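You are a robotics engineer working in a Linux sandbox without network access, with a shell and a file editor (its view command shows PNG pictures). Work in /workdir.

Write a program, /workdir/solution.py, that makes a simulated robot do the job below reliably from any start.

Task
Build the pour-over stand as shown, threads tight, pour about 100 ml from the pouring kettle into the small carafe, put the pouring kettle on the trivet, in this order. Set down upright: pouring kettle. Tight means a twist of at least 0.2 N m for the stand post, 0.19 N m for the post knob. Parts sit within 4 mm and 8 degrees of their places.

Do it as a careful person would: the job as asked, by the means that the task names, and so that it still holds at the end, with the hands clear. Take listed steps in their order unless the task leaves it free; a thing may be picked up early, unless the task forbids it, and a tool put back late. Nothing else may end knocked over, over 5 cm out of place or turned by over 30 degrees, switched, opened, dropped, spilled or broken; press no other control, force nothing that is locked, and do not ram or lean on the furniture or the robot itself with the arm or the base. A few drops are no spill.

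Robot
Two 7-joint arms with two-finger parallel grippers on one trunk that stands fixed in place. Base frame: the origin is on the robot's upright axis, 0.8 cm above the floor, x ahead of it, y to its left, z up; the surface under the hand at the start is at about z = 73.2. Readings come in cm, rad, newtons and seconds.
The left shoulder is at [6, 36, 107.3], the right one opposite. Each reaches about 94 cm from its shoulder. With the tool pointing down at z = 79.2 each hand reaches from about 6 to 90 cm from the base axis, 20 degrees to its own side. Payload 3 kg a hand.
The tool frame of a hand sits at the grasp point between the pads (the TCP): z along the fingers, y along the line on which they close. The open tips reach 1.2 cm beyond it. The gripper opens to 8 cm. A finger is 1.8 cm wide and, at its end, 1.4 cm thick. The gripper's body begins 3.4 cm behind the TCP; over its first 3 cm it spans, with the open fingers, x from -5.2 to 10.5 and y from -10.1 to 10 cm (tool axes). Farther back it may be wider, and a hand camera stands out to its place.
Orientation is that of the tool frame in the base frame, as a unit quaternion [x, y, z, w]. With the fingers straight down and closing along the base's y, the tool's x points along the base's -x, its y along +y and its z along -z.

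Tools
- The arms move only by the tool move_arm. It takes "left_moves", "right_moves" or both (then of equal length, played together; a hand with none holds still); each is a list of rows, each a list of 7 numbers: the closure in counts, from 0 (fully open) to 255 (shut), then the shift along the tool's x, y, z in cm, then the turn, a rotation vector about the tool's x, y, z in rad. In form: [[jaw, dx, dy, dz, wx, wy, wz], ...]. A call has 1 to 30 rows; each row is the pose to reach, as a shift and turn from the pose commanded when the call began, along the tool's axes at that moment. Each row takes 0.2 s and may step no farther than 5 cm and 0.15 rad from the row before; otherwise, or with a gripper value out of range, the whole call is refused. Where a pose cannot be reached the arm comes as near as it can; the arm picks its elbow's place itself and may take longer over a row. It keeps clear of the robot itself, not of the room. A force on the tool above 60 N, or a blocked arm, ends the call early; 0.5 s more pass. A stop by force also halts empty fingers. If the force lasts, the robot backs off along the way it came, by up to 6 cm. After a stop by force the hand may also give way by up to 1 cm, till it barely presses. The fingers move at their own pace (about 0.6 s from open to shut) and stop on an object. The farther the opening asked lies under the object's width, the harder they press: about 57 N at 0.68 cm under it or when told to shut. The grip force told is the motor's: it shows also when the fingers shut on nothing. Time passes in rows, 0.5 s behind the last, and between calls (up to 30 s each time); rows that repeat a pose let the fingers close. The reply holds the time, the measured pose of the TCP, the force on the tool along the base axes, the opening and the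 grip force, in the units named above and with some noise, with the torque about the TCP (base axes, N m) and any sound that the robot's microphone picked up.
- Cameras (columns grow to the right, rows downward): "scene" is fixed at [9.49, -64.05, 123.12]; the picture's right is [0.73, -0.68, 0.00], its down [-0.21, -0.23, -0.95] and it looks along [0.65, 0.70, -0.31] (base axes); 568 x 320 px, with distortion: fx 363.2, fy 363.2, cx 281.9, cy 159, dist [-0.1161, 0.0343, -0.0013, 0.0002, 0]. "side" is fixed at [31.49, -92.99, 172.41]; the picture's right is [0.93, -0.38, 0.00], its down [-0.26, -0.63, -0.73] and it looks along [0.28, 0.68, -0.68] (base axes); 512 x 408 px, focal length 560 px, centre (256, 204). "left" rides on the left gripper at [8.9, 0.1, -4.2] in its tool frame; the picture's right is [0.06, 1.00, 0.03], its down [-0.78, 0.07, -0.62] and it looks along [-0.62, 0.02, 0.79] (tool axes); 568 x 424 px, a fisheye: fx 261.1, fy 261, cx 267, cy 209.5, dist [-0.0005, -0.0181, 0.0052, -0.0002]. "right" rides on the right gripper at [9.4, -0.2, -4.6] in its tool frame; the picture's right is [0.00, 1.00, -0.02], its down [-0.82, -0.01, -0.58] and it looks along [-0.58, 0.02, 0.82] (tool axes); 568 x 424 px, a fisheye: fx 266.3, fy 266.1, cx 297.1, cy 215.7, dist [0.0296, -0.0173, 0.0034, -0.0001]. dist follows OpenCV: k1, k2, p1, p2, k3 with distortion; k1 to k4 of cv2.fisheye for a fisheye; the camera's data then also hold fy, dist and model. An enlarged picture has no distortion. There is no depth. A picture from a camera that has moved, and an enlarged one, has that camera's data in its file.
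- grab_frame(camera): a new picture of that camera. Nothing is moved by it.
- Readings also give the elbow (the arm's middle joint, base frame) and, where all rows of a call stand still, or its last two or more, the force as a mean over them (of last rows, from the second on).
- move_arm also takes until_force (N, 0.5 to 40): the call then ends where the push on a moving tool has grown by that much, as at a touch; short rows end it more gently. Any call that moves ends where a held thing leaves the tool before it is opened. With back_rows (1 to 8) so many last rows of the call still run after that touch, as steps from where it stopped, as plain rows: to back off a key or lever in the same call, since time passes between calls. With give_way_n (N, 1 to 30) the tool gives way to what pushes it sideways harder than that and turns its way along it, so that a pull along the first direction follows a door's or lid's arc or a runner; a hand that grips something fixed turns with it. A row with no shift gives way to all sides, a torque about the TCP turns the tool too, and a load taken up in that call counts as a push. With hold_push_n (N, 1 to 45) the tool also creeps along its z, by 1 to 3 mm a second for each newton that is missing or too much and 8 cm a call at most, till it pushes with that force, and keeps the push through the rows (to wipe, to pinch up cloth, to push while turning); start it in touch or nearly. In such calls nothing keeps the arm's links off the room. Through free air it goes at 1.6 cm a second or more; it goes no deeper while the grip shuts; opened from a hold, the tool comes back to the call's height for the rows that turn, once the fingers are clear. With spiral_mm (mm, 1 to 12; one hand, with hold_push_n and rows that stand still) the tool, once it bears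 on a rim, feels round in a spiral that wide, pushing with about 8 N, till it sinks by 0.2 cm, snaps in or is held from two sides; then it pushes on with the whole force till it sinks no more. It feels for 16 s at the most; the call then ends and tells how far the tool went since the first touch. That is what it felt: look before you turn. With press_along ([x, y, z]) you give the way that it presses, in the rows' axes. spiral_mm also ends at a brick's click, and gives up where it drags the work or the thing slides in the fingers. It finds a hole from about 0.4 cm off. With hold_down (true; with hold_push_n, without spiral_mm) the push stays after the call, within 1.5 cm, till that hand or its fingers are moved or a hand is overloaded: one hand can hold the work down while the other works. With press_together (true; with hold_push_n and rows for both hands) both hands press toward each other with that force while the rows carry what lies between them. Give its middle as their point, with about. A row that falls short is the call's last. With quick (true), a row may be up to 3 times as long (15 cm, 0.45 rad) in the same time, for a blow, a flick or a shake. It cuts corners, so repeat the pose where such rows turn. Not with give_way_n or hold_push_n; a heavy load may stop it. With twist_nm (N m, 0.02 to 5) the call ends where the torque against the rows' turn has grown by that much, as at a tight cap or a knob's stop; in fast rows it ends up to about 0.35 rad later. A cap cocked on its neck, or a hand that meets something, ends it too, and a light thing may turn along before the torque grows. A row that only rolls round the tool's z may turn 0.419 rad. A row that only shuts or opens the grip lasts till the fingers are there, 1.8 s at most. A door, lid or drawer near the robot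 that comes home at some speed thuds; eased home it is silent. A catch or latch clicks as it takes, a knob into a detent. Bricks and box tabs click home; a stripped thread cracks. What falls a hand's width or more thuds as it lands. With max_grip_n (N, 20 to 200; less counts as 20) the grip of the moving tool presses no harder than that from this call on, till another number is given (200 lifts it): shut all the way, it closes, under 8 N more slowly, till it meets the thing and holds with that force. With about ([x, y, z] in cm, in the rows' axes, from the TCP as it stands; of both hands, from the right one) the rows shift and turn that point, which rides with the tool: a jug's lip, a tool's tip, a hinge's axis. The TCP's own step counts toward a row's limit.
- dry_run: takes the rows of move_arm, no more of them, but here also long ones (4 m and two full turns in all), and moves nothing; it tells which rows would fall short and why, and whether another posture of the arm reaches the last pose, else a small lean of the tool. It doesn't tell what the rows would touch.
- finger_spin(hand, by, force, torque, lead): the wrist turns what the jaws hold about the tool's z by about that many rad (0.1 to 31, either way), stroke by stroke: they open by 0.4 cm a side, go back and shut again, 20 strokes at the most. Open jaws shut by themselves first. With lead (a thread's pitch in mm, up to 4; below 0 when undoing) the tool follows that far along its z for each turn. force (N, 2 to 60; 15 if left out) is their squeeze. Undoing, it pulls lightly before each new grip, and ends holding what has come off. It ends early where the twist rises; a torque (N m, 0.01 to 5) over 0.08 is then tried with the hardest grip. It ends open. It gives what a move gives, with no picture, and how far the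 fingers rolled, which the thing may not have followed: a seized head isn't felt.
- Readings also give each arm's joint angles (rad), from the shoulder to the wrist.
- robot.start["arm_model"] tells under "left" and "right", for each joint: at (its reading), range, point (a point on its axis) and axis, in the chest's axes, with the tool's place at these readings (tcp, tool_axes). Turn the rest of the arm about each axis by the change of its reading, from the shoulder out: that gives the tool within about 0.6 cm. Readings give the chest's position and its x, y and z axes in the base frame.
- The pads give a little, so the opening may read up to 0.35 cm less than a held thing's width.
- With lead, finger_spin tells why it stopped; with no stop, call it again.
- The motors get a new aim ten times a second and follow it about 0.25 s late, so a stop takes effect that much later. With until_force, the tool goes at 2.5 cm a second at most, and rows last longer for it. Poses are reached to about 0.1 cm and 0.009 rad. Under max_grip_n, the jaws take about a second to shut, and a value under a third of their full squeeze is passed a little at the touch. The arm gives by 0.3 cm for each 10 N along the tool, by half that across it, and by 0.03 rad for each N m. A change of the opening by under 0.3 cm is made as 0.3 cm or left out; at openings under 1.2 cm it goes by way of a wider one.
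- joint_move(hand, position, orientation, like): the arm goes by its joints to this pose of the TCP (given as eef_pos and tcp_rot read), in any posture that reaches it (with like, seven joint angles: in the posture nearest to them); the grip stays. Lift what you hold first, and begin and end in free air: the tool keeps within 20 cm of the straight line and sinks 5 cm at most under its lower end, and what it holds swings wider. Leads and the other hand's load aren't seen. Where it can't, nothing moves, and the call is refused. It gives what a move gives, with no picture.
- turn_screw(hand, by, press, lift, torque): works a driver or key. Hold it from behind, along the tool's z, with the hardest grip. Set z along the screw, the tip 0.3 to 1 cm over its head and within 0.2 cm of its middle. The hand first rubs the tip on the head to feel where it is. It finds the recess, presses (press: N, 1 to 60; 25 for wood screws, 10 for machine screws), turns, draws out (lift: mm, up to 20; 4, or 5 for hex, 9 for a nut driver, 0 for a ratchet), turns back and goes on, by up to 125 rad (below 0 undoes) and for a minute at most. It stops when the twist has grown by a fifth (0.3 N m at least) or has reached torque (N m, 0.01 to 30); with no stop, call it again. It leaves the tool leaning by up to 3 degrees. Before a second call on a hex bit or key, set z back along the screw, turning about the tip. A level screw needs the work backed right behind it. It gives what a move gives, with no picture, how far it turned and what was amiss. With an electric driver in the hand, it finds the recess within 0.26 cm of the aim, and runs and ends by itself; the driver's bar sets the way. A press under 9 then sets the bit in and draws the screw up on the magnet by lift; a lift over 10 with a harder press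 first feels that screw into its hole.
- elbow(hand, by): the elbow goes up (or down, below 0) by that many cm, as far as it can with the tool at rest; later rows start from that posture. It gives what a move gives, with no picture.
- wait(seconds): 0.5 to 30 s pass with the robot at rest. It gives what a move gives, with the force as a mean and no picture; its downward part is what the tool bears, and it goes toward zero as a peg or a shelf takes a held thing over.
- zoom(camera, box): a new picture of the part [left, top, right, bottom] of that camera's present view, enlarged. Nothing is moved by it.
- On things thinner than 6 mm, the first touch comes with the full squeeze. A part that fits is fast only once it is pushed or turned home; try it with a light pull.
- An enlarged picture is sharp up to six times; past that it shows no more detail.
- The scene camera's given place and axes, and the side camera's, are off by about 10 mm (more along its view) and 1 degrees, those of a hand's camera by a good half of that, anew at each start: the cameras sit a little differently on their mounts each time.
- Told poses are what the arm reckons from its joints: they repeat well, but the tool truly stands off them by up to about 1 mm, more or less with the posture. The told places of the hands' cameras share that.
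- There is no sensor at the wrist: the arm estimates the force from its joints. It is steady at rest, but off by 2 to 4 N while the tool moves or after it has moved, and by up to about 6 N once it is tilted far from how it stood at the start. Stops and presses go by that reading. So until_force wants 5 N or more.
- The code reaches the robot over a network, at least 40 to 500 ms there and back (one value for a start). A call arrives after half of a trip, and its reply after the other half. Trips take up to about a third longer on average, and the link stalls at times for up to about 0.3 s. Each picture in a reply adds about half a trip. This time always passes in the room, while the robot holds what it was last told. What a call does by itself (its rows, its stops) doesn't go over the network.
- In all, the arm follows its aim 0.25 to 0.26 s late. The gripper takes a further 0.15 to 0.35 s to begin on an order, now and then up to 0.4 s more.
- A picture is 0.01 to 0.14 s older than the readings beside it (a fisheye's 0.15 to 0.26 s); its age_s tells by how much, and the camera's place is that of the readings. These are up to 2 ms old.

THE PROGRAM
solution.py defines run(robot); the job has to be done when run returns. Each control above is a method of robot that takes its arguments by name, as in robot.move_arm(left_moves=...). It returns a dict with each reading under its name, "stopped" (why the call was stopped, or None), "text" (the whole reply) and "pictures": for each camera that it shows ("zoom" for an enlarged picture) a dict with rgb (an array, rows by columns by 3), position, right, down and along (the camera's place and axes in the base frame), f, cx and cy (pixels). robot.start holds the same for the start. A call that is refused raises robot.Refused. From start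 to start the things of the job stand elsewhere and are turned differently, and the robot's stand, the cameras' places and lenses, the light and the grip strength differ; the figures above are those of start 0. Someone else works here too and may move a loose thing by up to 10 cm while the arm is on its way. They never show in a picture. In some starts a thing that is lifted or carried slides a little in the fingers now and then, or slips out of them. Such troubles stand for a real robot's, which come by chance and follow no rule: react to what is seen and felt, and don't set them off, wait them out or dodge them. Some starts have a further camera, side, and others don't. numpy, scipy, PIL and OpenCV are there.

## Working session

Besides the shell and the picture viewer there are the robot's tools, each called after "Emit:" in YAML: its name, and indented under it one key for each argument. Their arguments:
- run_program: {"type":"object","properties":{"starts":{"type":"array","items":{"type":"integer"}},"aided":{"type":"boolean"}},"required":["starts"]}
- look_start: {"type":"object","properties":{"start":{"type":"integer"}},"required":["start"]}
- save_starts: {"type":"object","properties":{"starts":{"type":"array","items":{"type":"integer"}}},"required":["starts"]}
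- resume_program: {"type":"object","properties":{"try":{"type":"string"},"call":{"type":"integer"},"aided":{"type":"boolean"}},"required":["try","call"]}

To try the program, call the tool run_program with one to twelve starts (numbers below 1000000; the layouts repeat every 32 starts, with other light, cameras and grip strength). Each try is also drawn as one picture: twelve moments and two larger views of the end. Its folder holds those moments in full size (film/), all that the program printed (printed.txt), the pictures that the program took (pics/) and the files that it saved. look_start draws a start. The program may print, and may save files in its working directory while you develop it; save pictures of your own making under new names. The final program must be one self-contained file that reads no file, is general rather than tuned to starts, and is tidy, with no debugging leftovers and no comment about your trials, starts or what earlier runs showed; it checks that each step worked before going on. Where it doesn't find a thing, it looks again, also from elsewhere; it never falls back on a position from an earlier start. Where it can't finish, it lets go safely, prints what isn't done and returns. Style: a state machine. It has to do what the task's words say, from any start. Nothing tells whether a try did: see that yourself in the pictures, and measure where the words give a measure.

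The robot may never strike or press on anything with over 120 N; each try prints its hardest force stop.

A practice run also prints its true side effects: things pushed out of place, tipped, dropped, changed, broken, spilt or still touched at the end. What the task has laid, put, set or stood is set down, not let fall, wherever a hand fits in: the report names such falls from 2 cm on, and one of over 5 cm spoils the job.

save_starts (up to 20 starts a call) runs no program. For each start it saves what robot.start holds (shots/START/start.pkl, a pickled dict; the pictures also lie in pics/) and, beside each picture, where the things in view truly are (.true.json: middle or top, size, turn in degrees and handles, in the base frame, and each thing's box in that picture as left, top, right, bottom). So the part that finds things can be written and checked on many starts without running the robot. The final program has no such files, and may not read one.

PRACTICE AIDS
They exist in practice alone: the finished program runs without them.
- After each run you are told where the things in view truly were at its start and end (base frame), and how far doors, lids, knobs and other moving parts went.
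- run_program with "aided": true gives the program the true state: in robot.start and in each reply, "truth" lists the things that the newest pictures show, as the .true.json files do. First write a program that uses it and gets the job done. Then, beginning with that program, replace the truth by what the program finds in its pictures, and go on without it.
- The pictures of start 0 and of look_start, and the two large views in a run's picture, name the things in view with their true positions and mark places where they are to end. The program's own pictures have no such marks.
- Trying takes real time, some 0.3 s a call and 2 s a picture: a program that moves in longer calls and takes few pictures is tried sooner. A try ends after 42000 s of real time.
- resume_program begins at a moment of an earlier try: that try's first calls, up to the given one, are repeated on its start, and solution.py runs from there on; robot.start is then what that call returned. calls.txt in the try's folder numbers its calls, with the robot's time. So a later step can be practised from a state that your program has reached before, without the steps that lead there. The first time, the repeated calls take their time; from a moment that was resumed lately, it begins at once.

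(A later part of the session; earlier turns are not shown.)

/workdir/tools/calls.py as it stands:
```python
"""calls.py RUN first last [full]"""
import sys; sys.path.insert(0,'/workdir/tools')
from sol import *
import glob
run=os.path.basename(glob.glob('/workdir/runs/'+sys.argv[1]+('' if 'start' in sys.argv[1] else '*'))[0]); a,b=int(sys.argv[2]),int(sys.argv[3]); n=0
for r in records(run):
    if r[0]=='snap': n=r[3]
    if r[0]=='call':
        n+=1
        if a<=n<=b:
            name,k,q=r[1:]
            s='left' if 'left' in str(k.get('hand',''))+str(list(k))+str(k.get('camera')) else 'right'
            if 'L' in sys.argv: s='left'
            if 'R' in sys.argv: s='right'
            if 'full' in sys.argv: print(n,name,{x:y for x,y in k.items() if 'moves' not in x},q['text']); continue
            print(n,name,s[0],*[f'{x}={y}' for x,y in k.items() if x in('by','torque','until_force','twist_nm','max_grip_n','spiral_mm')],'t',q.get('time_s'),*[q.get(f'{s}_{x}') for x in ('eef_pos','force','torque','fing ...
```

```bash
cd /workdir && sed -n 288,298p src/h_job.py; cat src/f_scene.py
```

```text
            hand.grip(0)
            if self.dropped():
                raise Trouble(f"the fingers missed the {name}")
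            torque, push = np.interp(vain, [2, 6], [SNUG_NM, TIGHT_NM]), np.interp(vain, [2, 6], [16, 8])
            to_go, top = self.to_go, hand.tool[2, 3]
            most = max(to_go - 2.1, 0.22) if name == "post" and to_go > 0.3 else STROKE  # a tight post may take the base along
            yaw = yaw_of(scene.poses["base"]) if to_go > 2 else yaw
            tight = self.stroke(np.clip(STROKE - hand.wound(), 0.1, min(most, STROKE)), torque, push, yaw)
            turned = to_go - self.to_go
            dev("stroke", turned=turned, dz=top - hand.tool[2, 3], off=place(hand.tool) - spot, force=hand.reading("force"), gap=hand.gap)  # DEV
            vain = vain + (most > 1.2) if turned < 1.2 or self.to_go < -2 * STROKE else 0
from e_kinematics import *


# ---------------------------------------------------------------- where things are

LYING = {"post": shift(-9, 0, 1.9) @ turn(y=np.radians(93)), "dripper": shift(-3.3, 0, 2.07) @ turn(y=np.radians(70)),
         "carafe": shift(-6, 0, 3.7) @ turn(y=np.radians(95)), "knob": shift(-1, 0, 1.35) @ turn(y=np.pi / 2)}
FURNITURE = {"counter": ((8, 4.1, -80), (70, 200, 16.9)), "its handles": ((5.5, 8.5, -80), (8, 200, 13)),
             "things on it": ((36, 4.9, 0), (70, 200, 60)), "wall cabinet": ((31, 3, 60), (70, 200, 200))}
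LOOSE = ["kettle", "trivet", "dripper", "brass arm", "post", "cork pad", "carafe", "knob"]


def wedge_distance(points, right_end, left_end):
    """Distance from a leaflet that leans back from its front edge at x = 0."""
    x, y, z = np.moveaxis(points, -1, 0)
    return np.max([0.47 * z - 0.88 * x, z - 26.5, right_end - y, y - left_end], 0)


class Scene:
    """The poses of the room and of the things that rest in it."""

    def __init__(self):
        self.shapes, self.poses, self.built = build_shapes(), {}, ["base"]
        self.clutter = np.zeros((0, 3))

    @property
    def table(self):
        return self.poses["room"][2, 3]

    def solids(self, *but):
        return [(self.shapes[name], at) for name, at in self.poses.items()
                if name not in but and isinstance(self.shapes[name], Shape)]

    def move(self, name, at):
        """Sets a thing's pose; all that is built goes along with a part of the stand."""
        for other in self.built if name in self.built else ():
            if other != name:
                self.poses[other] = at @ inverse(self.poses[name]) @ self.poses[other]
        self.poses[name] = at

    def seat(self, name):
        return self.poses[PARTS[name].parent] @ PARTS[name].seat

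    def add_to_stand(self, name):
        if name != "kettle":
            self.poses[name], self.built = self.seat(name), list(dict.fromkeys([*self.built, name]))

    def clearance(self, middles, radii, but=(), depth=40):
        """For each set of balls (sets, balls, 3), the least distance from the furniture and the things, up to 5 cm.
        Beside the leaflet, the table counts as free to this depth."""
        room = apply(inverse(self.poses["room"]), middles)
        beside_leaflet = apply(inverse(self.poses["room"]) @ self.poses["leaflet"], [0, -21, 0])[1]
        least = np.min([*(box_distance(room, *box) for box in FURNITURE.values()), 68 - room[..., 0],
                        wedge_distance(room - [depth, 0, 0], -200, beside_leaflet),
                        wedge_distance(apply(inverse(self.poses["leaflet"]), middles), -21, 21)], 0)
        least = np.minimum((least - radii).min(1) - 0.5, 5)
        low, high = middles.min(1), middles.max(1)
        for shape, at in self.solids(*but):
            near = box_distance(apply(at, shape.middle), low, high) < shape.radius + np.max(radii) + least
            gaps = shape.distance(apply(inverse(at), middles[near])) - radii
            least[near] = np.minimum(least[near], gaps.min(1))
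        return least

    def free_places(self, name):
        """Poses on the bare table in which a thing can be put down for a while: (places, turns, 4, 4)."""
        spots = apply(self.poses["room"], np.mgrid[4:32:1.5, -70:-6:1.5, 0:1].reshape(3, -1).T)
        room = np.minimum(apply(inverse(self.poses["room"]), spots)[:, 0] + 3, 11)
        room = np.minimum(room, -2 - apply(inverse(self.poses["room"]), spots)[:, 1])
        for points in [apply(at, other.hull) for other, at in self.solids(name)] + [self.clutter]:
            room = np.minimum(room, norm(spots[:, None, :2] - points[:, :2]).min(1, initial=11))
        merit, chosen = np.where(room > 3.5, room - 0.1 * norm(spots[:, :2] - [56, 0]), -np.inf), []
        while len(chosen) < 6 and np.isfinite(merit.max()):
            chosen.append(spots[merit.argmax()])
            merit[norm(spots - chosen[-1]) < 10] = -np.inf
        spots, is_round = pose(np.reshape(chosen, (-1, 1, 3))), PARTS[name].round
        rests = all_round(1 if is_round else 12) @ shift(-self.shapes[name].middle[0])
        if name == "post" and abs(self.poses.get(name, LYING[name])[2, 2]) < 0.5:
            rests = np.concatenate([rests, all_round(8) @ LYING[name]])
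        poses = (spots @ rests).reshape(-1, 4, 4)
        return poses[[self.stands_free(name, at) for at in poses], None] @ all_round(12 if is_round else 1)

    def stands_free(self, name, at):
        """Whether the thing would be clear of all others, with its foot on the bare table."""
        hull = apply(at, self.shapes[name].hull)
        foot = hull[hull[:, 2] < self.table + 0.8]
        return (norm(foot[:, None, :2] - self.clutter[:, :2]).min(initial=9) > 1 and self.clearance(hull[None], 0, [name])[0] > 1.5
                and np.all(apply(inverse(self.poses["room"]), foot)[:, :2] * [1, -1] > 1))

    def foreseen(self, name):
        """The scene as it will be when it is this thing's turn."""
        later = self.without()
        for other in list(PARTS)[:list(PARTS).index(name)]:
            later.poses[other] = later.seat(other)
        later.built = ["base", *list(PARTS)[:list(PARTS).index(name)]]
        return later

    def without(self, *names):
        scene = copy(self)
        scene.poses = {name: at for name, at in self.poses.items() if name not in names}
        return scene

    def note_clutter(self, pictures):
        """Marks where the table is covered by something that is no thing of the job."""
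        spots = apply(self.poses["room"], np.mgrid[1.5:38, -80:-1.5, 0:1].reshape(3, -1).T)
        votes = np.zeros(len(spots))
        for picture in pictures:
            seen = in_sight(picture, spots, self.solids()) & (self.clearance(spots[:, None], 0) > 1.5)
            if seen.any():
                votes[seen] += 0.4 - picture.tones(spots[seen])[:, WARM]
        self.clutter = spots[votes > 0.5]

    def overlaps(self, name, at, but):
        points = apply(at, self.shapes[name].hull)
        return np.mean(self.clearance(points[:, None], 0, [*but, *self.built * (name in self.built)], 68) < 0.25) > 0.1

    def is_seated(self, name):
        """Whether a thing is in its place, or on its thread over it."""
        off, middle = inverse(self.seat(name)) @ self.poses[name], self.shapes[name].middle * UP
        aside, leeway = apply(off, middle) - middle, {"kettle": 0.8, "dripper": 0.7, "carafe": 0.55}.get(name, 0.45)
        return bool(norm(aside[:2]) < leeway and abs(aside[2]) < PARTS[name].thread + 0.5
                    and off[2, 2] > np.cos(0.045 if name == "carafe" else 0.12)
                    and (name != "brass arm" or abs(yaw_of(off)) < 0.06))

    def likeness(self, name, at, pictures, covers):
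        """How well the pictures bear the pose out, with 1 for just well enough; None if it is out of sight."""
        shares = support(self.shapes[name], at, pictures, covers)
        if shares is None:
            return None
        return shares[0] / 0.45 if name == "carafe" else shares[0] * ramp(shares[1], -0.5, 0.3) / 0.66

    def refit(self, name, at, pictures, covers, reaches=(0.8, 0.4, 0.2, 0.12)):
        """A resting thing's pose, made to fit the pictures."""
        lying = abs(at[2, 2]) < 0.9
        turns = lying or name in ("base", "kettle") or (name == "brass arm" and name not in self.built)
        axes = frame(apply(at, self.shapes[name].middle), UP, at[:3, 2 if lying else 0])
        on_thread = name in ("post", "knob") and name not in self.built and at[2, 3] > self.table + 1
        freedom = (2, 2, 0.3 * (lying or on_thread), 0, 0.05 * lying, 0.2 * turns)
        at = fit(self.shapes[name], at, pictures, freedom, covers, axes, reaches)
        if lying and name == "post":  # neither end can lie in the table
            foot, top = np.maximum(apply(at, [0 * UP, POST_SHOULDER * UP]), [-np.inf, -np.inf, self.table + 0.95])
            return frame(foot, top - foot, at[:3, 0])
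        return at

    def refit_held(self, name, hold, picture, far=False):
        """The likeness of a thing between the fingers, and how it sits there after a small or a far slide or turn."""
        shape, tool = self.shapes[name], picture.tool
        if far:
            pivot, swing = np.meshgrid(np.arange(-1.2, 1.2, 0.07), [0] if PARTS[name].round else np.linspace(-0.4, 0.4, 11))
            holds = turn(y=pivot.ravel()) @ turn(*np.outer(hold[:3, 2], swing)) @ hold
            starts = likeliest(shape, tool @ holds, np.mgrid[-2:2:0.3, 0:1, -2:2:0.3].reshape(3, -1).T @ tool[:3, :3].T, [picture], 8)
        else:
            starts = [*shift(z=[0, -0.35, -0.7, -1.1, 0.4]) @ tool @ hold, *tool @ turn(y=[-0.25, -0.1, 0.1, 0.25]) @ hold,
                      *tool @ shift(x=[-0.5, 0.5]) @ hold]
        poses = [fit(shape, start, [picture], (0.1, 0.03, 0.2, 0.01, 0.04, 0.03), (), tool, (0.3, 0.15, 0.08)) for start in starts]
        merit = [(self.likeness(name, at, [picture], ()) or 0) * (1 - 0.03 * min(np.sqrt(k), 3)) for k, at in enumerate(poses)]
        return max(merit), inverse(tool) @ poses[np.argmax(merit)]

    def moved(self, pictures, covers=()):
        """The loose things that should be in plain sight in the pictures, but are not where they were seen."""
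        names = []
        for name in (name for name in LOOSE if name in self.poses and name not in self.built):
            hull, hiding = apply(self.poses[name], self.shapes[name].hull), [*self.solids(name), *covers]
            showing = [picture for picture in pictures if in_sight(picture, hull, hiding).mean() > 0.7]
            likeness = self.likeness(name, self.refit(name, self.poses[name], showing, hiding, (0.5, 0.25)), showing, hiding)
            if (likeness or 2) < 1.1: dev("around", name=name, like=likeness)  # DEV
            if likeness is not None and likeness < 0.8:
                names.append(name)
        return names

    def on_table(self, name, sweep, covers):
        """Poses in which the swept pictures may show the thing resting on the table."""
        shape, pictures, turns = self.shapes[name], sweep.pictures, np.arange(60) * np.pi / 30
        starts = sweep.find(shape, np.eye(4), turns if name in ("base", "kettle", "brass arm") else np.zeros(1), 6)
        if name in LYING:
            lying = [self.refit(name, at, pictures, covers) for at in sweep.find(shape, LYING[name], turns, 8)]
            lying.sort(key=lambda at: self.likeness(name, at, pictures, covers) or 0)
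            offsets = np.mgrid[-0.7:0.8:0.7, -0.9:1:0.3, -4:4.1:0.5].reshape(3, -1).T
            for at in lying[-2:]:
                turned = at @ pose(shape.middle) @ turn(x=np.linspace(-0.15, 0.15, 9)) @ pose(-shape.middle)
                starts += [at, *likeliest(shape, turned, offsets @ at[:3, :3].T, pictures, 3)]
        return [self.refit(name, at, pictures, covers) for at in starts]

    def near_seat(self, name, pictures, covers):
        """Poses in which the pictures may show the thing at its seat, or stuck on the way there."""
        shape, part = self.shapes[name], PARTS[name]
        starts = [*shift(z=[0, part.thread + part.entry]) @ self.seat(name)]
        if name == "brass arm":
            swing, droop = np.mgrid[-3.1:3.1:0.06, 0.04:0.3:0.1].reshape(2, -1)
            starts += [*likeliest(shape, starts[0] @ turn(z=swing) @ turn(y=droop), np.outer(np.arange(0, 3, 0.4), UP), pictures, 5)]
        return [fit(shape, at, pictures, (0.5, 0.5, 0.5, 0.05, 0.05, 0.2 * (not part.round)), covers) for at in starts]

    def search(self, names, pictures, middle, span, least=1.15):
        """Looks for the things within the span of a point and at their seats. Gives those that it doesn't find."""
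        for picture in pictures:
            picture.gauge(apply(self.poses["room"], np.mgrid[2:38, -70:-2, 0:1].reshape(3, -1).T))
        sweep, missing = Sweep(pictures, middle - span, middle + span, self.table), list(names)
        for name in names:
            covers = self.solids(*(other for other in missing if other != "base" or name == "base"))
            found = [at for at in self.on_table(name, sweep, covers) if not self.overlaps(name, at, missing)]
            if name in PARTS and PARTS[name].parent in self.built:
                found += self.near_seat(name, pictures, covers)
            merit = [self.likeness(name, at, pictures, covers) or 0 for at in found]
            dev("search", name=name, merit=sorted(merit)[:-4:-1])  # DEV
            if max(merit, default=0) >= least:
                self.move(name, found[np.argmax(merit)])
                missing.remove(name)
                hull = apply(self.poses[name], self.shapes[name].hull)
                self.clutter = self.clutter[norm(self.clutter[:, None, :2] - hull[:, :2]).min(1) > 1.5]
        return missing

    def find_room(self, pictures, middle):
        """Finds the base near a point at about the table's height, then the table's corner and the leaflet behind the base."""
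        for picture in pictures:
            picture.gauge(middle + np.mgrid[-12:16, -25:15, 0:1].reshape(3, -1).T)

        def best_fit(name, poses, least):
            poses = [fit(self.shapes[name], at, pictures, (3, 3, name == "base", 0, 0, 0.15), reaches=(1.8, 0.9, 0.5, 0.3))
                     for at in poses]
            merit = [self.likeness(name, at, pictures, ()) or 0 for at in poses]
            dev("room", name=name, merit=merit)  # DEV
            if max(merit) < least:
                raise Trouble(f"the {name} was not found")
            return poses[np.argmax(merit)]

        def swept(name, near, span, yaws):
            return Sweep(pictures, near - span, near + span, near[2], 0.8, 1.1).find(self.shapes[name], np.eye(4), yaws, 4)

        base = best_fit("base", swept("base", middle, 48, np.arange(48) * np.pi / 24), 0.9)
        room = best_fit("room", swept("room", place(base), 70, np.arange(-0.5, 0.5, 0.035)), 0.9)
        behind, aside, yaw = np.mgrid[14:30, -20:21, -0.45:0.46:0.05].reshape(3, -1)
        tries = pose(place(base), room[:3, :3]) @ shift(behind, aside) @ turn(z=yaw)
        points, tangents, _ = (v[::3] for v in self.shapes["leaflet"].edges)
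        points, tangents = apply(tries, points), apply(pose(rotation=tries[:, :3, :3]), tangents)
        score = sum((picture.edginess(points, tangents, 1.1) * picture.shows(points)).sum(1) for picture in pictures)
        self.poses = {"base": base, "room": room, "leaflet": best_fit("leaflet", tries[np.argsort(-score)[:4]], 0.7)}

    def refit_room(self, pictures):
        for name in ("room", "leaflet"):
            self.poses[name][2, 3] = self.poses["base"][2, 3]
            self.poses[name] = fit(self.shapes[name], self.poses[name], pictures, (1, 1, 0, 0, 0, 0.03), reaches=(1, 0.5))
```

```bash
cd /workdir && ls runs/062_start53; cut -c1-200 runs/062_start53/log.txt | head -150
```

```text
calls.txt
film
film.png
log.txt
pics
printed.txt
rec.pkl
solution.py
CHECK ['carafe'] left  call 104 t 188.1 cpu 1 cost 0.0
    measure p0 base by=[ 0.28 -0.5   0.  ] like=1.44 err=[ 0.02 -0.17 -0.16]
    check p0 carafe off=[-0.31  0.72  0.37] rot=[-1.36  3.16 -0.  ] like=1.78 err=[ 0.17 -0.33 -0.06]
Trouble in CHECK: the carafe is not in its place
RECOVER ['carafe'] left  call 105 t 188.1 cpu 1 cost 0.0
SEARCH ['carafe'] left  call 106 t 190.0 cpu 1 cost 0.0
    search p2 carafe merit=[1.76 1.75 0.49]
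SEARCH ['carafe'] left  call 117 t 209.6 cpu 4 cost 0.8
PLAN ['carafe'] left  call 117 t 209.6 cpu 4 cost 0.8
CHECK ['carafe'] left  call 117 t 209.6 cpu 4 cost 0.8
    measure p3 base by=[-0.09  0.09  0.  ] like=1.28 err=[-0.07 -0.08 -0.16]
    check p3 carafe off=[-0.27  0.67  0.36] rot=[-1.01  3.33  0.15] like=1.9 err=[ 0.07 -0.31 -0.08]
Trouble in CHECK: the carafe is not in its place
RECOVER ['carafe'] left  call 121 t 217.7 cpu 4 cost 1.1
SEARCH ['carafe'] left  call 122 t 219.3 cpu 4 cost 1.1
    search p5 carafe merit=[1.77 1.77 0.52]
SEARCH ['carafe'] left  call 133 t 233.2 cpu 7 cost 0.8
PLAN ['carafe'] left  call 133 t 233.2 cpu 7 cost 0.8
PICK ['carafe'] right  call 133 t 233.2 cpu 8 cost 1.6
    around p6 dripper like=1.07
    measure p7 carafe by=[-0.07  0.15 -0.  ] like=1.42 err=[ 0.22 -0.16 -0.14]
    measure p8 carafe by=[-0.02  0.03 -0.  ] like=1.49 err=[ 0.2  -0.14 -0.14]
LIFT ['carafe'] right  call 142 t 252.5 cpu 9 cost 1.6
    hold p9 carafe by=[0.01 0.   0.02] rot=[-0.09  0.42  0.01] like=1.34 err=[ 0.23 -0.12 -0.19]
CARRY ['carafe'] right  call 144 t 255.1 cpu 9 cost 1.6
AIM ['carafe'] right  call 146 t 257.9 cpu 9 cost 0.8
    hold p10 carafe by=[0.   0.   0.02] rot=[-0.08 -0.46  0.01] like=1.37 err=[ 0.2  -0.18 -0.26]
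    measure p12 base by=[ 0.05  0.06 -0.  ] like=1.43 err=[-0.02 -0.02 -0.16]
    hold p13 carafe by=[-0.01  0.    0.01] rot=[-0.14 -0.3   0.02] like=1.45 err=[ 0.3  -0.17 -0.29]
    aim p13 miss=[0.04 0.04]
SEAT ['carafe'] right  call 151 t 262.0 cpu 10 cost 0.8
    seat p13 high=0.18
RELEASE ['carafe'] right  call 152 t 267.1 cpu 10 cost 0.8
CHECK ['carafe'] right  call 154 t 271.7 cpu 10 cost 0.8
    measure p14 base by=[-0.06  0.05 -0.  ] like=1.48 err=[-0.09  0.03 -0.16]
    check p14 carafe off=[-0.33  0.29  0.12] rot=[-2.66  1.63  0.01] like=1.84 err=[ 0.07 -0.   -0.31]
Trouble in CHECK: the carafe is not in its place
RECOVER ['carafe'] right  call 157 t 274.4 cpu 10 cost 0.8
SEARCH ['carafe'] right  call 158 t 276.0 cpu 10 cost 0.8
    search p16 carafe merit=[1.73 1.71 0.49]
SEARCH ['carafe'] right  call 166 t 285.9 cpu 13 cost 0.9
PLAN ['carafe'] right  call 166 t 285.9 cpu 13 cost 0.9
CHECK ['carafe'] right  call 166 t 285.9 cpu 13 cost 0.9
    measure p17 base by=[ 0.02 -0.   -0.  ] like=1.5 err=[-0.06  0.02 -0.16]
    check p17 carafe off=[-0.47 -0.17  0.3 ] rot=[-3.33 -1.2   0.13] like=1.57 err=[ 0.01 -0.16 -0.13]
Trouble in CHECK: the carafe is not in its place
RECOVER ['carafe'] right  call 169 t 291.2 cpu 13 cost 0.8
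SEARCH ['carafe'] right  call 170 t 293.2 cpu 13 cost 0.8
    search p19 carafe merit=[1.82 1.73 0.3 ]
SEARCH ['carafe'] right  call 178 t 302.1 cpu 16 cost 0.8
PLAN ['carafe'] right  call 178 t 302.1 cpu 16 cost 0.8
PICK ['carafe'] right  call 178 t 302.1 cpu 18 cost 1.6
    measure p20 carafe by=[-0.04  0.21 -0.  ] like=1.74 err=[-0.01 -0.09 -0.08]
    measure p21 carafe by=[-0.02  0.03  0.  ] like=1.74 err=[-0.03 -0.06 -0.08]
LIFT ['carafe'] right  call 186 t 321.1 cpu 18 cost 1.6
    hold p22 carafe by=[-0.    0.01  0.03] rot=[-0.31  0.47 -0.  ] like=1.82 err=[-0.09  0.   -0.17]
CARRY ['carafe'] right  call 188 t 323.7 cpu 18 cost 1.6
AIM ['carafe'] right  call 190 t 326.6 cpu 18 cost 0.8
    hold p23 carafe by=[0.   0.   0.01] rot=[-0.09 -0.05 -0.  ] like=1.86 err=[-0.06  0.02 -0.13]
    measure p24 base by=[ 0.03 -0.08 -0.  ] like=1.42 err=[-0.03 -0.05 -0.16]
    hold p25 carafe by=[ 0.01  0.   -0.02] rot=[-0.05 -0.02 -0.01] like=1.92 err=[-0.06  0.04 -0.07]
    aim p25 miss=[-0.06  0.04]
    hold p26 carafe by=[ 0.  0. -0.] rot=[-0.06 -0.02 -0.02] like=1.88 err=[-0.13  0.03 -0.14]
    aim p26 miss=[0.11 0.08]
    hold p27 carafe by=[ 0.   -0.    0.01] rot=[ 0.   -0.03 -0.01] like=1.9 err=[-0.14  0.04 -0.13]
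    aim p27 miss=[-0.03  0.04]
SEAT ['carafe'] right  call 198 t 334.2 cpu 19 cost 0.8
    seat p27 high=0.19
RELEASE ['carafe'] right  call 199 t 338.7 cpu 19 cost 0.8
CHECK ['carafe'] right  call 201 t 343.5 cpu 19 cost 0.8
    measure p28 base by=[-0.02  0.03  0.  ] like=1.48 err=[-0.05 -0.02 -0.16]
    check p28 carafe off=[0.06 0.05 0.13] rot=[ 0.26 -0.27  0.  ] like=1.83 err=[-0.    0.   -0.09]
PLAN ['post'] right  call 204 t 346.4 cpu 20 cost 0.8
PICK ['post'] left via call 204 t 346.4 cpu 26 cost 8.2
    measure p31 post by=[ 0.03  0.15 -0.09] like=1.42 err=[ 0.03  0.17 -0.27]
    measure p32 post by=[-0.02 -0.01  0.  ] like=1.45 err=[ 0.01  0.16 -0.23]
LIFT ['post'] left via call 217 t 376.7 cpu 27 cost 8.2
    hold p33 post by=[ 0.01 -0.   -0.01] rot=[-0.01  0.41  0.18] like=1.47 err=[ 0.07  0.13 -0.12]
CARRY ['post'] left via call 219 t 379.2 cpu 27 cost 8.2
AIM ['post'] left via call 223 t 387.7 cpu 28 cost 1.0
    hold p34 post by=[0.   0.   0.01] rot=[-0.   0.2  0. ] like=1.49 err=[-0.15 -0.08 -0.16]
    hold p37 post by=[ 0.   -0.    0.01] rot=[0.   0.15 0.01] like=1.48 err=[-0.05 -0.09 -0.15]
    aim p37 miss=[0.18 0.06]
SEAT ['post'] left via call 228 t 391.8 cpu 29 cost 1.0
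    seat p37 high=-0.03
RELEASE ['post'] left via call 229 t 397.0 cpu 29 cost 1.0
PLAN ['post'] left via call 231 t 401.6 cpu 29 cost 1.0
PICK ['post'] right  call 231 t 401.6 cpu 32 cost 1.8
    around p38 dripper like=1.1
    around p39 post like=1.07
    measure p40 post by=[ 0.15 -0.02 -0.  ] like=1.31 err=[-0.01 -0.04 -0.11]
    measure p41 post by=[-0.03  0.01 -0.  ] like=1.29 err=[-0.04 -0.02 -0.11]
LIFT ['post'] right  call 244 t 425.1 cpu 32 cost 1.8
    hold p42 post by=[-0.   -0.    0.03] rot=[ 0.16 -0.04  0.  ] like=1.37 err=[-0.03 -0.05 -0.14]
CARRY ['post'] right  call 246 t 427.8 cpu 33 cost 1.8
AIM ['post'] right  call 249 t 432.9 cpu 33 cost 0.9
    hold p43 post by=[0.   0.   0.04] rot=[-0.06 -0.1   0.01] like=1.38 err=[ 0.06  0.04 -0.24]
    measure p46 base by=[-0.01 -0.03 -0.  ] like=1.49 err=[-0.07 -0.06 -0.16]
    hold p47 post by=[ 0.   -0.    0.03] rot=[-0.   -0.27 -0.  ] like=1.44 err=[ 0.03  0.01 -0.31]
    aim p47 miss=[-0.02  0.04]
SEAT ['post'] right  call 255 t 438.0 cpu 33 cost 0.9
    seat p47 high=-0.11
SCREW ['post'] right  call 256 t 443.6 cpu 33 cost 0.9
    axis p47 far=0.1 angle=0.01
    measure p48 base by=[-0.02 -0.02 -0.  ] like=1.45 err=[-0.08 -0.07 -0.16]
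    measure p49 base by=[-0.02 -0.   -0.  ] like=1.43 err=[-0.11 -0.07 -0.16]
    twist p49 withstood=False drag=-0.08 to_go=24.64
    stroke p49 turned=0.5 dz=0.03 off=[ 0.02 -0.06  0.06] force=[-4.3 -1.1 15.3] gap=2.08
    measure p50 base by=[ 0.08  0.01 -0.  ] like=1.37 err=[-0.03 -0.06 -0.16]
    twist p50 withstood=False drag=-0.13 to_go=21.1
    stroke p50 turned=3.54 dz=0.13 off=[-0.07  0.03 -0.12] force=[-10.1  -0.6  16.3] gap=2.08
    measure p51 base by=[ 0.02 -0.05 -0.  ] like=1.33 err=[-0.01 -0.11 -0.16]
    twist p51 withstood=False drag=-0.03 to_go=17.55
    stroke p51 turned=3.55 dz=0.11 off=[-0.07  0.03 -0.15] force=[-9.8 -1.7 16.5] gap=2.08
    measure p52 base by=[-0.02 -0.   -0.  ] like=1.33 err=[-0.04 -0.11 -0.16]
    twist p52 withstood=False drag=-0.08 to_go=14.0
    stroke p52 turned=3.55 dz=0.14 off=[-0.08  0.07 -0.13] force=[-7.9 -2.9 16.3] gap=2.11
    measure p53 base by=[ 0.01  0.07 -0.  ] like=1.35 err=[-0.03 -0.05 -0.16]
    twist p53 withstood=False drag=0.37 to_go=10.45
    stroke p53 turned=3.55 dz=0.13 off=[-0.04  0.04 -0.1 ] force=[-9.9 -0.7 16.9] gap=2.08
    measure p54 base by=[ 0.02  0.01 -0.  ] like=1.33 err=[-0.01 -0.04 -0.16]
    twist p54 withstood=False drag=0.05 to_go=6.9
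    stroke p54 turned=3.55 dz=0.12 off=[-0.06  0.06 -0.14] force=[-5.5 -1.6 15.3] gap=2.08
    measure p55 base by=[ 0.  0. -0.] like=1.36 err=[-0.   -0.04 -0.16]
    twist p55 withstood=False drag=0.05 to_go=3.35
    stroke p55 turned=3.55 dz=0.13 off=[-0.01  0.02 -0.13] force=[-5.4 -1.5 13.2] gap=2.08
    measure p56 base by=[-0.09  0.01 -0.  ] like=1.5 err=[-0.09 -0.03 -0.16]
    twist p56 withstood=False drag=0.03 to_go=2.17
    stroke p56 turned=1.18 dz=0.05 off=[ 0.01 -0.08  0.03] force=[-8.8 -3.3 16.8] gap=2.08
    measure p57 base by=[0.1  0.03 0.  ] like=1.37 err=[ 0.01  0.01 -0.16]
    twist p57 withstood=False drag=-0.23 to_go=1.96
    stroke p57 turned=0.21 dz=0.01 off=[-0.02  0.02  0.  ] force=[-3.8 -0.2 15.3] gap=2.11
    measure p58 base by=[0.02 0.03 0.  ] like=1.36 err=[ 0.03  0.03 -0.16]
    twist p58 withstood=False drag=-0.2 to_go=1.75
    stroke p58 turned=0.21 dz=0.04 off=[-0.02  0.04 -0.01] force=[-6.8 -2.  15.3] gap=2.08
    measure p59 base by=[ 0.   -0.02  0.  ] like=1.37 err=[ 0.03  0.02 -0.16]
    twist p59 withstood=False drag=-0.21 to_go=1.55
    stroke p59 turned=0.2 dz=0.02 off=[-0.04  0.03  0.06] force=[-6.7 -2.9 17.1] gap=2.08
    measure p60 base by=[ 0.01 -0.    0.  ] like=1.36 err=[ 0.04  0.02 -0.16]
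    twist p60 withstood=False drag=-0.19 to_go=1.35
    stroke p60 turned=0.2 dz=0.07 off=[ 0.07  0.04 -0.03] force=[-3.9  0.  15.2] gap=2.08
    measure p61 base by=[0.01 0.01 0.  ] like=1.36 err=[ 0.04  0.03 -0.16]
    twist p61 withstood=False drag=-0.24 to_go=1.14
    stroke p61 turned=0.2 dz=0.09 off=[ 0.08  0.04 -0.06] force=[-1.  -1.6 14.8] gap=2.08
    measure p62 base by=[ 0.   -0.02  0.  ] like=1.37 err=[ 0.04  0.01 -0.16]
    twist p62 withstood=False drag=-0.19 to_go=0.94
    stroke p62 turned=0.2 dz=0.09 off=[ 0.09  0.04 -0.08] force=[-3.1 -1.8 16.7] gap=2.08
    measure p63 base by=[-0.03  0.03  0.  ] like=1.35 err=[ 0.01  0.04 -0.16]
    twist p63 withstood=True drag=-0.25 to_go=0.91
    measure p64 base by=[ 0.03 -0.01  0.  ] like=1.36 err=[ 0.04  0.03 -0.16]
```

```bash
cd /workdir && cut -c1-200 runs/062_start53/log.txt | tail -22; cd tools; tail -5 ../runs/062_start53/calls.txt | cut -c1-250; python calls.py 062_start53 296 312 | cut -c1-260
```

```text
PICK ['knob'] left via call 452 t 794.6 cpu 48 cost 8.7
    measure p100 knob by=[-0.04 -0.06  0.  ] like=1.37 err=[-0.07 -0.01 -0.11]
    measure p101 knob by=[0.03 0.02 0.  ] like=1.34 err=[-0.04  0.01 -0.11]
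LIFT ['knob'] left via call 465 t 818.5 cpu 49 cost 8.7
    hold p102 knob by=[ 0.01  0.   -0.  ] rot=[-0.   -0.02 -0.01] like=1.41 err=[ 0.02  0.01 -0.12]
CARRY ['knob'] left via call 467 t 821.1 cpu 49 cost 8.7
AIM ['knob'] left via call 472 t 832.5 cpu 51 cost 1.0
    hold p103 knob by=[ 0. -0. -0.] rot=[ 0.   -0.04 -0.  ] like=1.38 err=[ 0.04  0.05 -0.06]
    hold p106 knob by=[ 0. -0. -0.] rot=[ 0.   -0.04 -0.  ] like=1.38 err=[ 0.07  0.03 -0.14]
    aim p106 miss=[-0.02 -0.02]
SEAT ['knob'] left via call 477 t 836.8 cpu 51 cost 1.0
    seat p106 high=0.06
RELEASE ['knob'] left via call 478 t 841.4 cpu 51 cost 1.0
PLAN ['knob'] left via call 480 t 846.2 cpu 51 cost 1.0
PICK ['knob'] right  call 480 t 846.2 cpu 52 cost 2.4
    around p108 knob like=0.9
    measure p109 knob by=[-0.16 -0.08 -0.  ] like=1.47 err=[-0.08 -0.04 -0.11]
    measure p110 knob by=[-0.03 -0.01 -0.  ] like=1.5 err=[-0.11 -0.05 -0.11]
LIFT ['knob'] right  call 494 t 872.9 cpu 53 cost 2.4
    ! move_arm  stopped in row 7 (right hand): the held thing left the tool; the commanded pose is now the measured one {}
Trouble in LIFT: the right hand did not arrive: stopped in row 7 (right hand): the held thing left the tool; the commanded pose is now the measured one
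poured 0 cpu 53
491 867.2 s move_arm
492 867.5 s zoom
493 871.0 s move_arm
494 872.9 s move_arm
495 874.7 s move_arm
296 zoom r t None None None None None 
297 move_arm r max_grip_n=200 t 538.5 [76.05, -4.55, 90.16] [1.0, 0.5, -1.1] [0.1, 0.11, -0.1] 4.08 
298 move_arm r t 541.9 [76.06, -4.59, 90.46] [-0.7, 2.2, 0.0] [-0.15, 0.14, -0.05] 4.08 
299 move_arm r t 543.2 [76.11, -4.48, 90.26] [-0.3, 0.9, 1.0] [-0.12, -0.02, -0.02] 4.08 
300 move_arm r max_grip_n=200 t 544.7 [76.12, -4.49, 90.3] [0.8, 0.6, 1.4] [-0.07, -0.02, -0.07] 2.08 
301 move_arm r twist_nm=0.32 t 547.5 [76.08, -4.63, 90.25] [-8.8, -3.3, 16.8] [-0.17, 0.14, -0.15] 2.08 
302 zoom r t None None None None None 
303 move_arm r max_grip_n=200 t 549.8 [76.08, -4.64, 90.25] [-0.7, 2.0, -0.2] [-0.08, -0.1, -0.14] 4.08 
304 move_arm r t 551.8 [76.16, -4.49, 90.55] [-0.5, 0.6, 0.5] [0.06, -0.07, -0.13] 4.08 
305 move_arm r t 553.2 [76.05, -4.59, 90.2] [-0.2, 0.4, 0.3] [-0.03, -0.01, -0.09] 4.08 
306 move_arm r max_grip_n=200 t 554.6 [76.04, -4.54, 90.2] [-0.5, 1.7, 0.8] [0.09, 0.0, -0.06] 2.11 
307 move_arm r twist_nm=0.32 t 557.4 [76.05, -4.53, 90.19] [-3.8, -0.2, 15.3] [0.02, 0.12, -0.21] 2.11 
308 zoom r t None None None None None 
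309 move_arm r max_grip_n=200 t 559.8 [76.04, -4.54, 90.18] [-0.7, 0.4, 0.4] [0.08, 0.0, -0.2] 4.1 
310 move_arm r t 561.1 [76.01, -4.54, 90.39] [-0.6, 0.9, -0.5] [-0.08, -0.09, -0.05] 4.1 
311 move_arm r t 562.5 [76.05, -4.6, 90.32] [0.2, 1.1, 1.5] [-0.04, 0.08, -0.09] 4.1 
312 move_arm r max_grip_n=200 t 563.9 [76.01, -4.54, 90.21] [1.3, 3.6, 0.9] [0.0, 0.26, -0.05] 2.08 
```

```bash
cd /workdir && cat src/c_things.py
```

```text
from b_shapes import *


# ---------------------------------------------------------------- the things of the job, each with its foot at z = 0

PLAIN, BLACK, WHITE, WOOD, WARM, GREEN, GLASS = range(7)

BASE_TOP, RECESS_FLOOR, STUD_TOP, STUD_X, RECESS_X = 1.8, 1.4, 3.0, -6.04, 3.25
SPAN = RECESS_X - STUD_X
THREAD_LEAD, DRIPPER_TOP = 0.15, 7.1
PAD_FLOOR, POST_SHOULDER, POST_TOP, ARM_TOP, HUB_TOP, FLANGE, TRIVET_TOP = 1.0, 14.8, 17.9, 1.0, 2.0, 2.0, 0.8
CARAFE_INSIDE = [(1.7, 9.0), (2.4, 7.0), (3.0, 4.6), (2.95, 1.4), (2.15, 0.35), (0, 0.35)]
KETTLE_INSIDE = [(3.1, 10.0), (4.0, 0.9), (3.9, 0.3), (0, 0.3)]
HANDLE = frame([-8.8, 0, 2.25], [1.15, 0, 6.15], [1, 0, 0])
SPOUT = [(4.0, 1.6, 0.55), (4.9, 1.65, 0.55), (5.6, 2.1, 0.55), (6.2, 3.1, 0.53), (6.75, 4.8, 0.5), (7.15, 6.5, 0.48),
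         (7.6, 7.9, 0.46), (8.3, 8.95, 0.44), (9.1, 9.42, 0.43), (9.8, 9.45, 0.42), (10.7, 9.15, 0.4)]
FINGER_EDGES = np.array([[(0.873, 0.943, -0.35), (0.873, 0.943, 0.85)], [(0.883, 1.432, -0.35), (0.883, 1.432, 0.8)],
                         [(0.712, 0.3, 1.215), (0.712, 1.2, 1.215)], [(-0.813, 0.2, -0.455), (-0.813, 0.75, -0.455)],
                         [(0.975, 1.644, -0.7), (0.975, 2.487, -2.0)], [(1.038, 2.526, -2.3), (1.038, 2.526, -3.1)],
                         [(-0.942, 0.889, -0.6), (-0.942, 1.369, -1.5)], [(1.405, -1.0, -3.321), (1.405, 0.8, -3.321)]])


def finger_wire(gap):
    """The edges of the fingers and the palm that the hand's camera sees, in the tool's frame."""
    one = FINGER_EDGES + [0, gap / 2, 0]
    return Wire(np.concatenate([one, one * [1, -1, 1]]), 0.15)


def build_shapes():
    corners = [(x, y, 1.8) for x in (-7.45, 7.45) for y in (-4.2, 4.2)]
    base = plate(corners, [(None, 0), (0, 0), (0, BASE_TOP - 0.06)])
    recess = plate([(RECESS_X, 0, 3.08)], [(0, BASE_TOP), (0, RECESS_FLOOR), (None, RECESS_FLOOR)])
    ring = plate([(SPAN, 0, 2.3)], [(0, 0), (0, ARM_TOP)])
    blade = plate([(0, 0, 1.3), (SPAN, 0, 2.95)], [(0, 0), (0, ARM_TOP - 0.04)])
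    return {
        "room": Wire([[(0, -70, 0), (0, 0, 0)], [(0, 0, 0), (45, 0, 0)], [(8, 4.1, 16.9), (45, 4.1, 16.9)],
                      [(8, 4.1, 16.9), (8, 30, 16.9)]], 1.0),
        "leaflet": Wire([[(0, -21, 0.2), (0, 21, 0.2)], [(0, 21, 0.2), (14, 21, 26.4)], [(0, -21, 0.2), (14, -21, 26.4)],
                         [(14, -21, 26.4), (14, 21, 26.4)]], 1.0),
        "base": Shape((np.concatenate([base, recess]), BLACK),
                      (lathe([(0.47, BASE_TOP), (0.45, STUD_TOP), (0, STUD_TOP)], shift(STUD_X), 16), PLAIN)),
        "trivet": Shape((lathe([(0, 0), (5, 0), (5, 0.7), (0, TRIVET_TOP)], sides=64), BLACK)),
        "cork pad": Shape((lathe([(0, 0), (3, 0), (3, 1), (2.95, 1.4), (2.8, 1.4), (2.6, PAD_FLOOR), (0, PAD_FLOOR)]), WARM),
                          fine=0.1),
        "carafe": Shape((lathe([(0, 0), (2.5, 0), (3.28, 1.3), (3.33, 2.5), (3.34, 4.6), (3.0, 5.8), (2.47, 7.4), (2.02, 9),
                                (2.03, 10.3), (2.22, 11), (2.45, 11.85), (2.61, 11.89), (2.68, 12.08), (2.61, 12.22),
                                (2.47, 12.28), (2.33, 12.22), (2.3, 12.04), (1.73, 10.3)] + CARAFE_INSIDE), GLASS)),
        "post": Shape((lathe([(0, 0), (1.9, 0), (1.9, 0.3), (1.2, 1.3)], sides=32), WARM),
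                      (lathe([(1.1, 1.3), (1.1, POST_SHOULDER), (0.5, POST_SHOULDER)], sides=32), WOOD),
                      (lathe([(0.5, POST_SHOULDER), (0.48, POST_TOP), (0, POST_TOP)], sides=24), PLAIN), fine=0.15),
        "brass arm": Shape((np.concatenate([ring[:1], blade, ring[::-1]]), WARM),
                           (lathe([(1.3, ARM_TOP), (1.3, HUB_TOP), (0.62, HUB_TOP), (0.56, 0)], sides=32), WARM), fine=0.15),
        "knob": Shape((lathe([(0, 0), (1.39, 0), (1.39, 1.35), (1.18, 1.72), (0.6, 1.86), (0, 1.9)], sides=32), BLACK), fine=0.1),
        "dripper": Shape((lathe([(0, 0), (2.2, 0), (2.2, FLANGE), (2.9, FLANGE), (2.9, 2.5), (2.35, 2.5), (2.45, 2.85),
                                 (4.68, 6.92), (4.5, 7.05)], sides=64), GREEN),
                         (lathe([(4.5, 7.05), (2.1, 2.9), (0.7, 0.6)], sides=64), WHITE)),
        "kettle": Shape((lathe([(0, 0), (4.1, 0), (4.22, 0.9), (3.3, 9.8)], sides=64), WHITE),
                        (lathe([(3.3, 9.8), (3.35, 10.1)] + KETTLE_INSIDE, sides=64), PLAIN),
                        (lathe([(0, 0), (1.02, 0), (1.02, 6.25), (0, 6.25)], HANDLE, 24), WOOD),
                        (tube([(-7.6, 8.4, 0.38), (-7.2, 8.85, 0.38), (-6.7, 9.05, 0.38), (-3.6, 8.7, 0.38)]), BLACK),
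                        (tube(SPOUT), WHITE)),
    }


def pinches(point, tilts, depth=0.0, rise=0.0):
    """Tool poses that close along y on a point, leaning from straight down by these degrees, either way round."""
    tilts = np.radians(tilts)
    poses = shift(z=rise * abs(np.sin(tilts))) @ pose(point) @ turn(y=np.pi - tilts) @ shift(z=-depth)
    return np.concatenate([poses, poses @ turn(z=np.pi)])


@dataclass
class Part:
    """Where a thing goes and how it is held: pinches for each width, of which the very first is the best."""
    parent: str
    seat: np.ndarray
    entry: float
    play: float
    holds: dict
    thread: float = 0.0
    grip: float = 200.0
    round: bool = True

    def __post_init__(self):
        self.grasps = np.concatenate([grasps for group in self.holds.values() for grasps in group])
        self.widths = np.repeat(list(self.holds), [sum(map(len, group)) for group in self.holds.values()])
        self.openings = np.minimum(self.widths + self.play, 8)
        self.for_seat = np.arange(len(self.grasps)) < (1 if self.thread else np.sum(self.widths == self.widths[0]))


PARTS = {
    "cork pad": Part("base", shift(RECESS_X, 0, RECESS_FLOOR), entry=0.4, play=1.7, grip=40, holds={
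        5.85: [pinches(UP, [0, 15, 30, 45], 0.85, 0.5)]}),
    "carafe": Part("cork pad", shift(z=PAD_FLOOR), entry=0.5, play=2.0, grip=40, holds={
        5.28: [pinches(12.15 * UP, [0, 15]), pinches(11.95 * UP, [30, 50, 70], 0.2)]}),
    "post": Part("base", shift(STUD_X, 0, BASE_TOP), entry=0.6, play=1.5, thread=0.6, holds={
        2.1: [pinches(14.9 * UP, [0])[:1]]
        + [pinches(z * UP, [45, 60, 75, 90, 110, 130], 0.2 + z / 30) for z in (3, 6.5, 10, 13.5)]}),
    "brass arm": Part("post", shift(z=POST_SHOULDER), entry=3.1, play=1.65, round=False, holds={
        2.55: [turn(z=a) @ pinches(2.4 * UP, [0, -13, 13, -26, 26], 0.1, 0.6) for a in (1.57, 1.17, 1.97, 0)]}),
    "knob": Part("post", shift(z=POST_SHOULDER + HUB_TOP), entry=0.3, play=1.75, thread=0.8, holds={
        2.65: [pinches(0.75 * UP, [0, 15, 30, 45], 0.75, 0.7)]}),
    "dripper": Part("brass arm", shift(SPAN, 0, -1.3), entry=2.3, play=2.0, grip=40, holds={
        0.5: [shift(0, 3.95, 5.85) @ turn(x=-0.49) @ pinches(0 * UP, [0, -20, 20, -40, 40], 0, 0.3)]}),
    "kettle": Part("trivet", shift(z=TRIVET_TOP), entry=1.0, play=1.9, round=False, holds={
        2.0: [HANDLE @ turn(z=side * a) @ pinches(4.9 * UP, tilts, 0.3)
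              for a, tilts in ((1.2, [50, 70]), (1.02, [37, 60]), (0.8, [20]), (0.3, [10, 50])) for side in (1, -1)],
        6.85: [turn(z=a) @ pinches(9.0 * UP, [0, -20, 20]) for a in (0, -0.8, 0.8)]}),
}
STUD = Part("base", np.eye(4), entry=0, play=2.0, holds={
    0.9: [shift(STUD_X) @ all_round(24) @ grasp for grasp in pinches(3.45 * UP, [0, 13, -13], 0, 0.6)[:3]]})
```

```bash
cd /workdir && grep -n -B14 -A14 "missed the brass" runs/062_start53/log.txt | cut -c1-200
```

```text
179-    measure p76 base by=[ 0.01 -0.03  0.  ] like=1.36 err=[ 0.04 -0.   -0.16]
180-    twist p76 withstood=True drag=-0.16 to_go=-0.93
181-    measure p77 base by=[-0.02  0.04  0.  ] like=1.38 err=[ 0.02  0.03 -0.16]
182-    twist p77 withstood=True drag=-0.19 to_go=-0.98
183-    stroke p77 turned=0.36 dz=0.02 off=[ 0.22  0.01 -0.01] force=[-1.4  0.8  0.6] gap=2.11
184-    screw p77 to_go=-0.98 vain=4
185-RELEASE ['post'] right  call 395 t 695.1 cpu 38 cost 0.9
186-CHECK ['post'] right  call 397 t 699.7 cpu 38 cost 0.9
187-    measure p78 base by=[ 0.   -0.02  0.  ] like=1.42 err=[ 0.02  0.02 -0.16]
188-    check p78 post off=[-0.12  0.02 -0.  ] rot=[-0.13  0.    0.  ] like=1.39 err=[-0.06 -0.02 -0.11]
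189-PLAN ['brass arm'] right  call 398 t 699.7 cpu 38 cost 0.9
190-PICK ['brass arm'] right  call 398 t 699.7 cpu 39 cost 2.0
191-    measure p81 brass arm by=[-0.12 -0.03  0.  ] like=1.44 err=[-0.07 -0.05 -0.16]
192-    measure p82 brass arm by=[-0.03  0.04  0.  ] like=1.44 err=[-0.09 -0.02 -0.16]
193:Trouble in PICK: the fingers missed the brass arm
194-RECOVER ['brass arm'] right  call 409 t 721.1 cpu 39 cost 2.0
195-SEARCH ['brass arm'] right  call 411 t 726.1 cpu 39 cost 2.0
196-    search p84 brass arm merit=[1.46 0.88 0.85]
197-SEARCH ['brass arm'] right  call 419 t 737.3 cpu 42 cost 0.8
198-PLAN ['brass arm'] right  call 419 t 737.3 cpu 42 cost 0.8
199-PICK ['brass arm'] right  call 419 t 737.3 cpu 43 cost 2.1
200-    measure p87 brass arm by=[-0.11  0.02 -0.  ] like=1.44 err=[-0.06  0.02 -0.16]
201-    measure p88 brass arm by=[-0.02  0.02 -0.  ] like=1.45 err=[-0.09  0.03 -0.16]
202-LIFT ['brass arm'] right  call 430 t 759.5 cpu 44 cost 2.1
203-    hold p89 brass arm by=[ 0. -0. -0.] rot=[ 0.06 -0.23 -0.18] like=1.39 err=[-0.06  0.01 -0.15]
204-CARRY ['brass arm'] right  call 432 t 762.0 cpu 44 cost 2.1
205-AIM ['brass arm'] right  call 435 t 767.4 cpu 44 cost 1.0
206-    hold p90 brass arm by=[ 0.   -0.    0.01] rot=[ 0.04  0.06 -0.01] like=1.44 err=[-0.03  0.01 -0.18]
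207-    measure p93 base by=[-0.05 -0.03 -0.  ] like=1.49 err=[-0.02 -0.01 -0.16]
```

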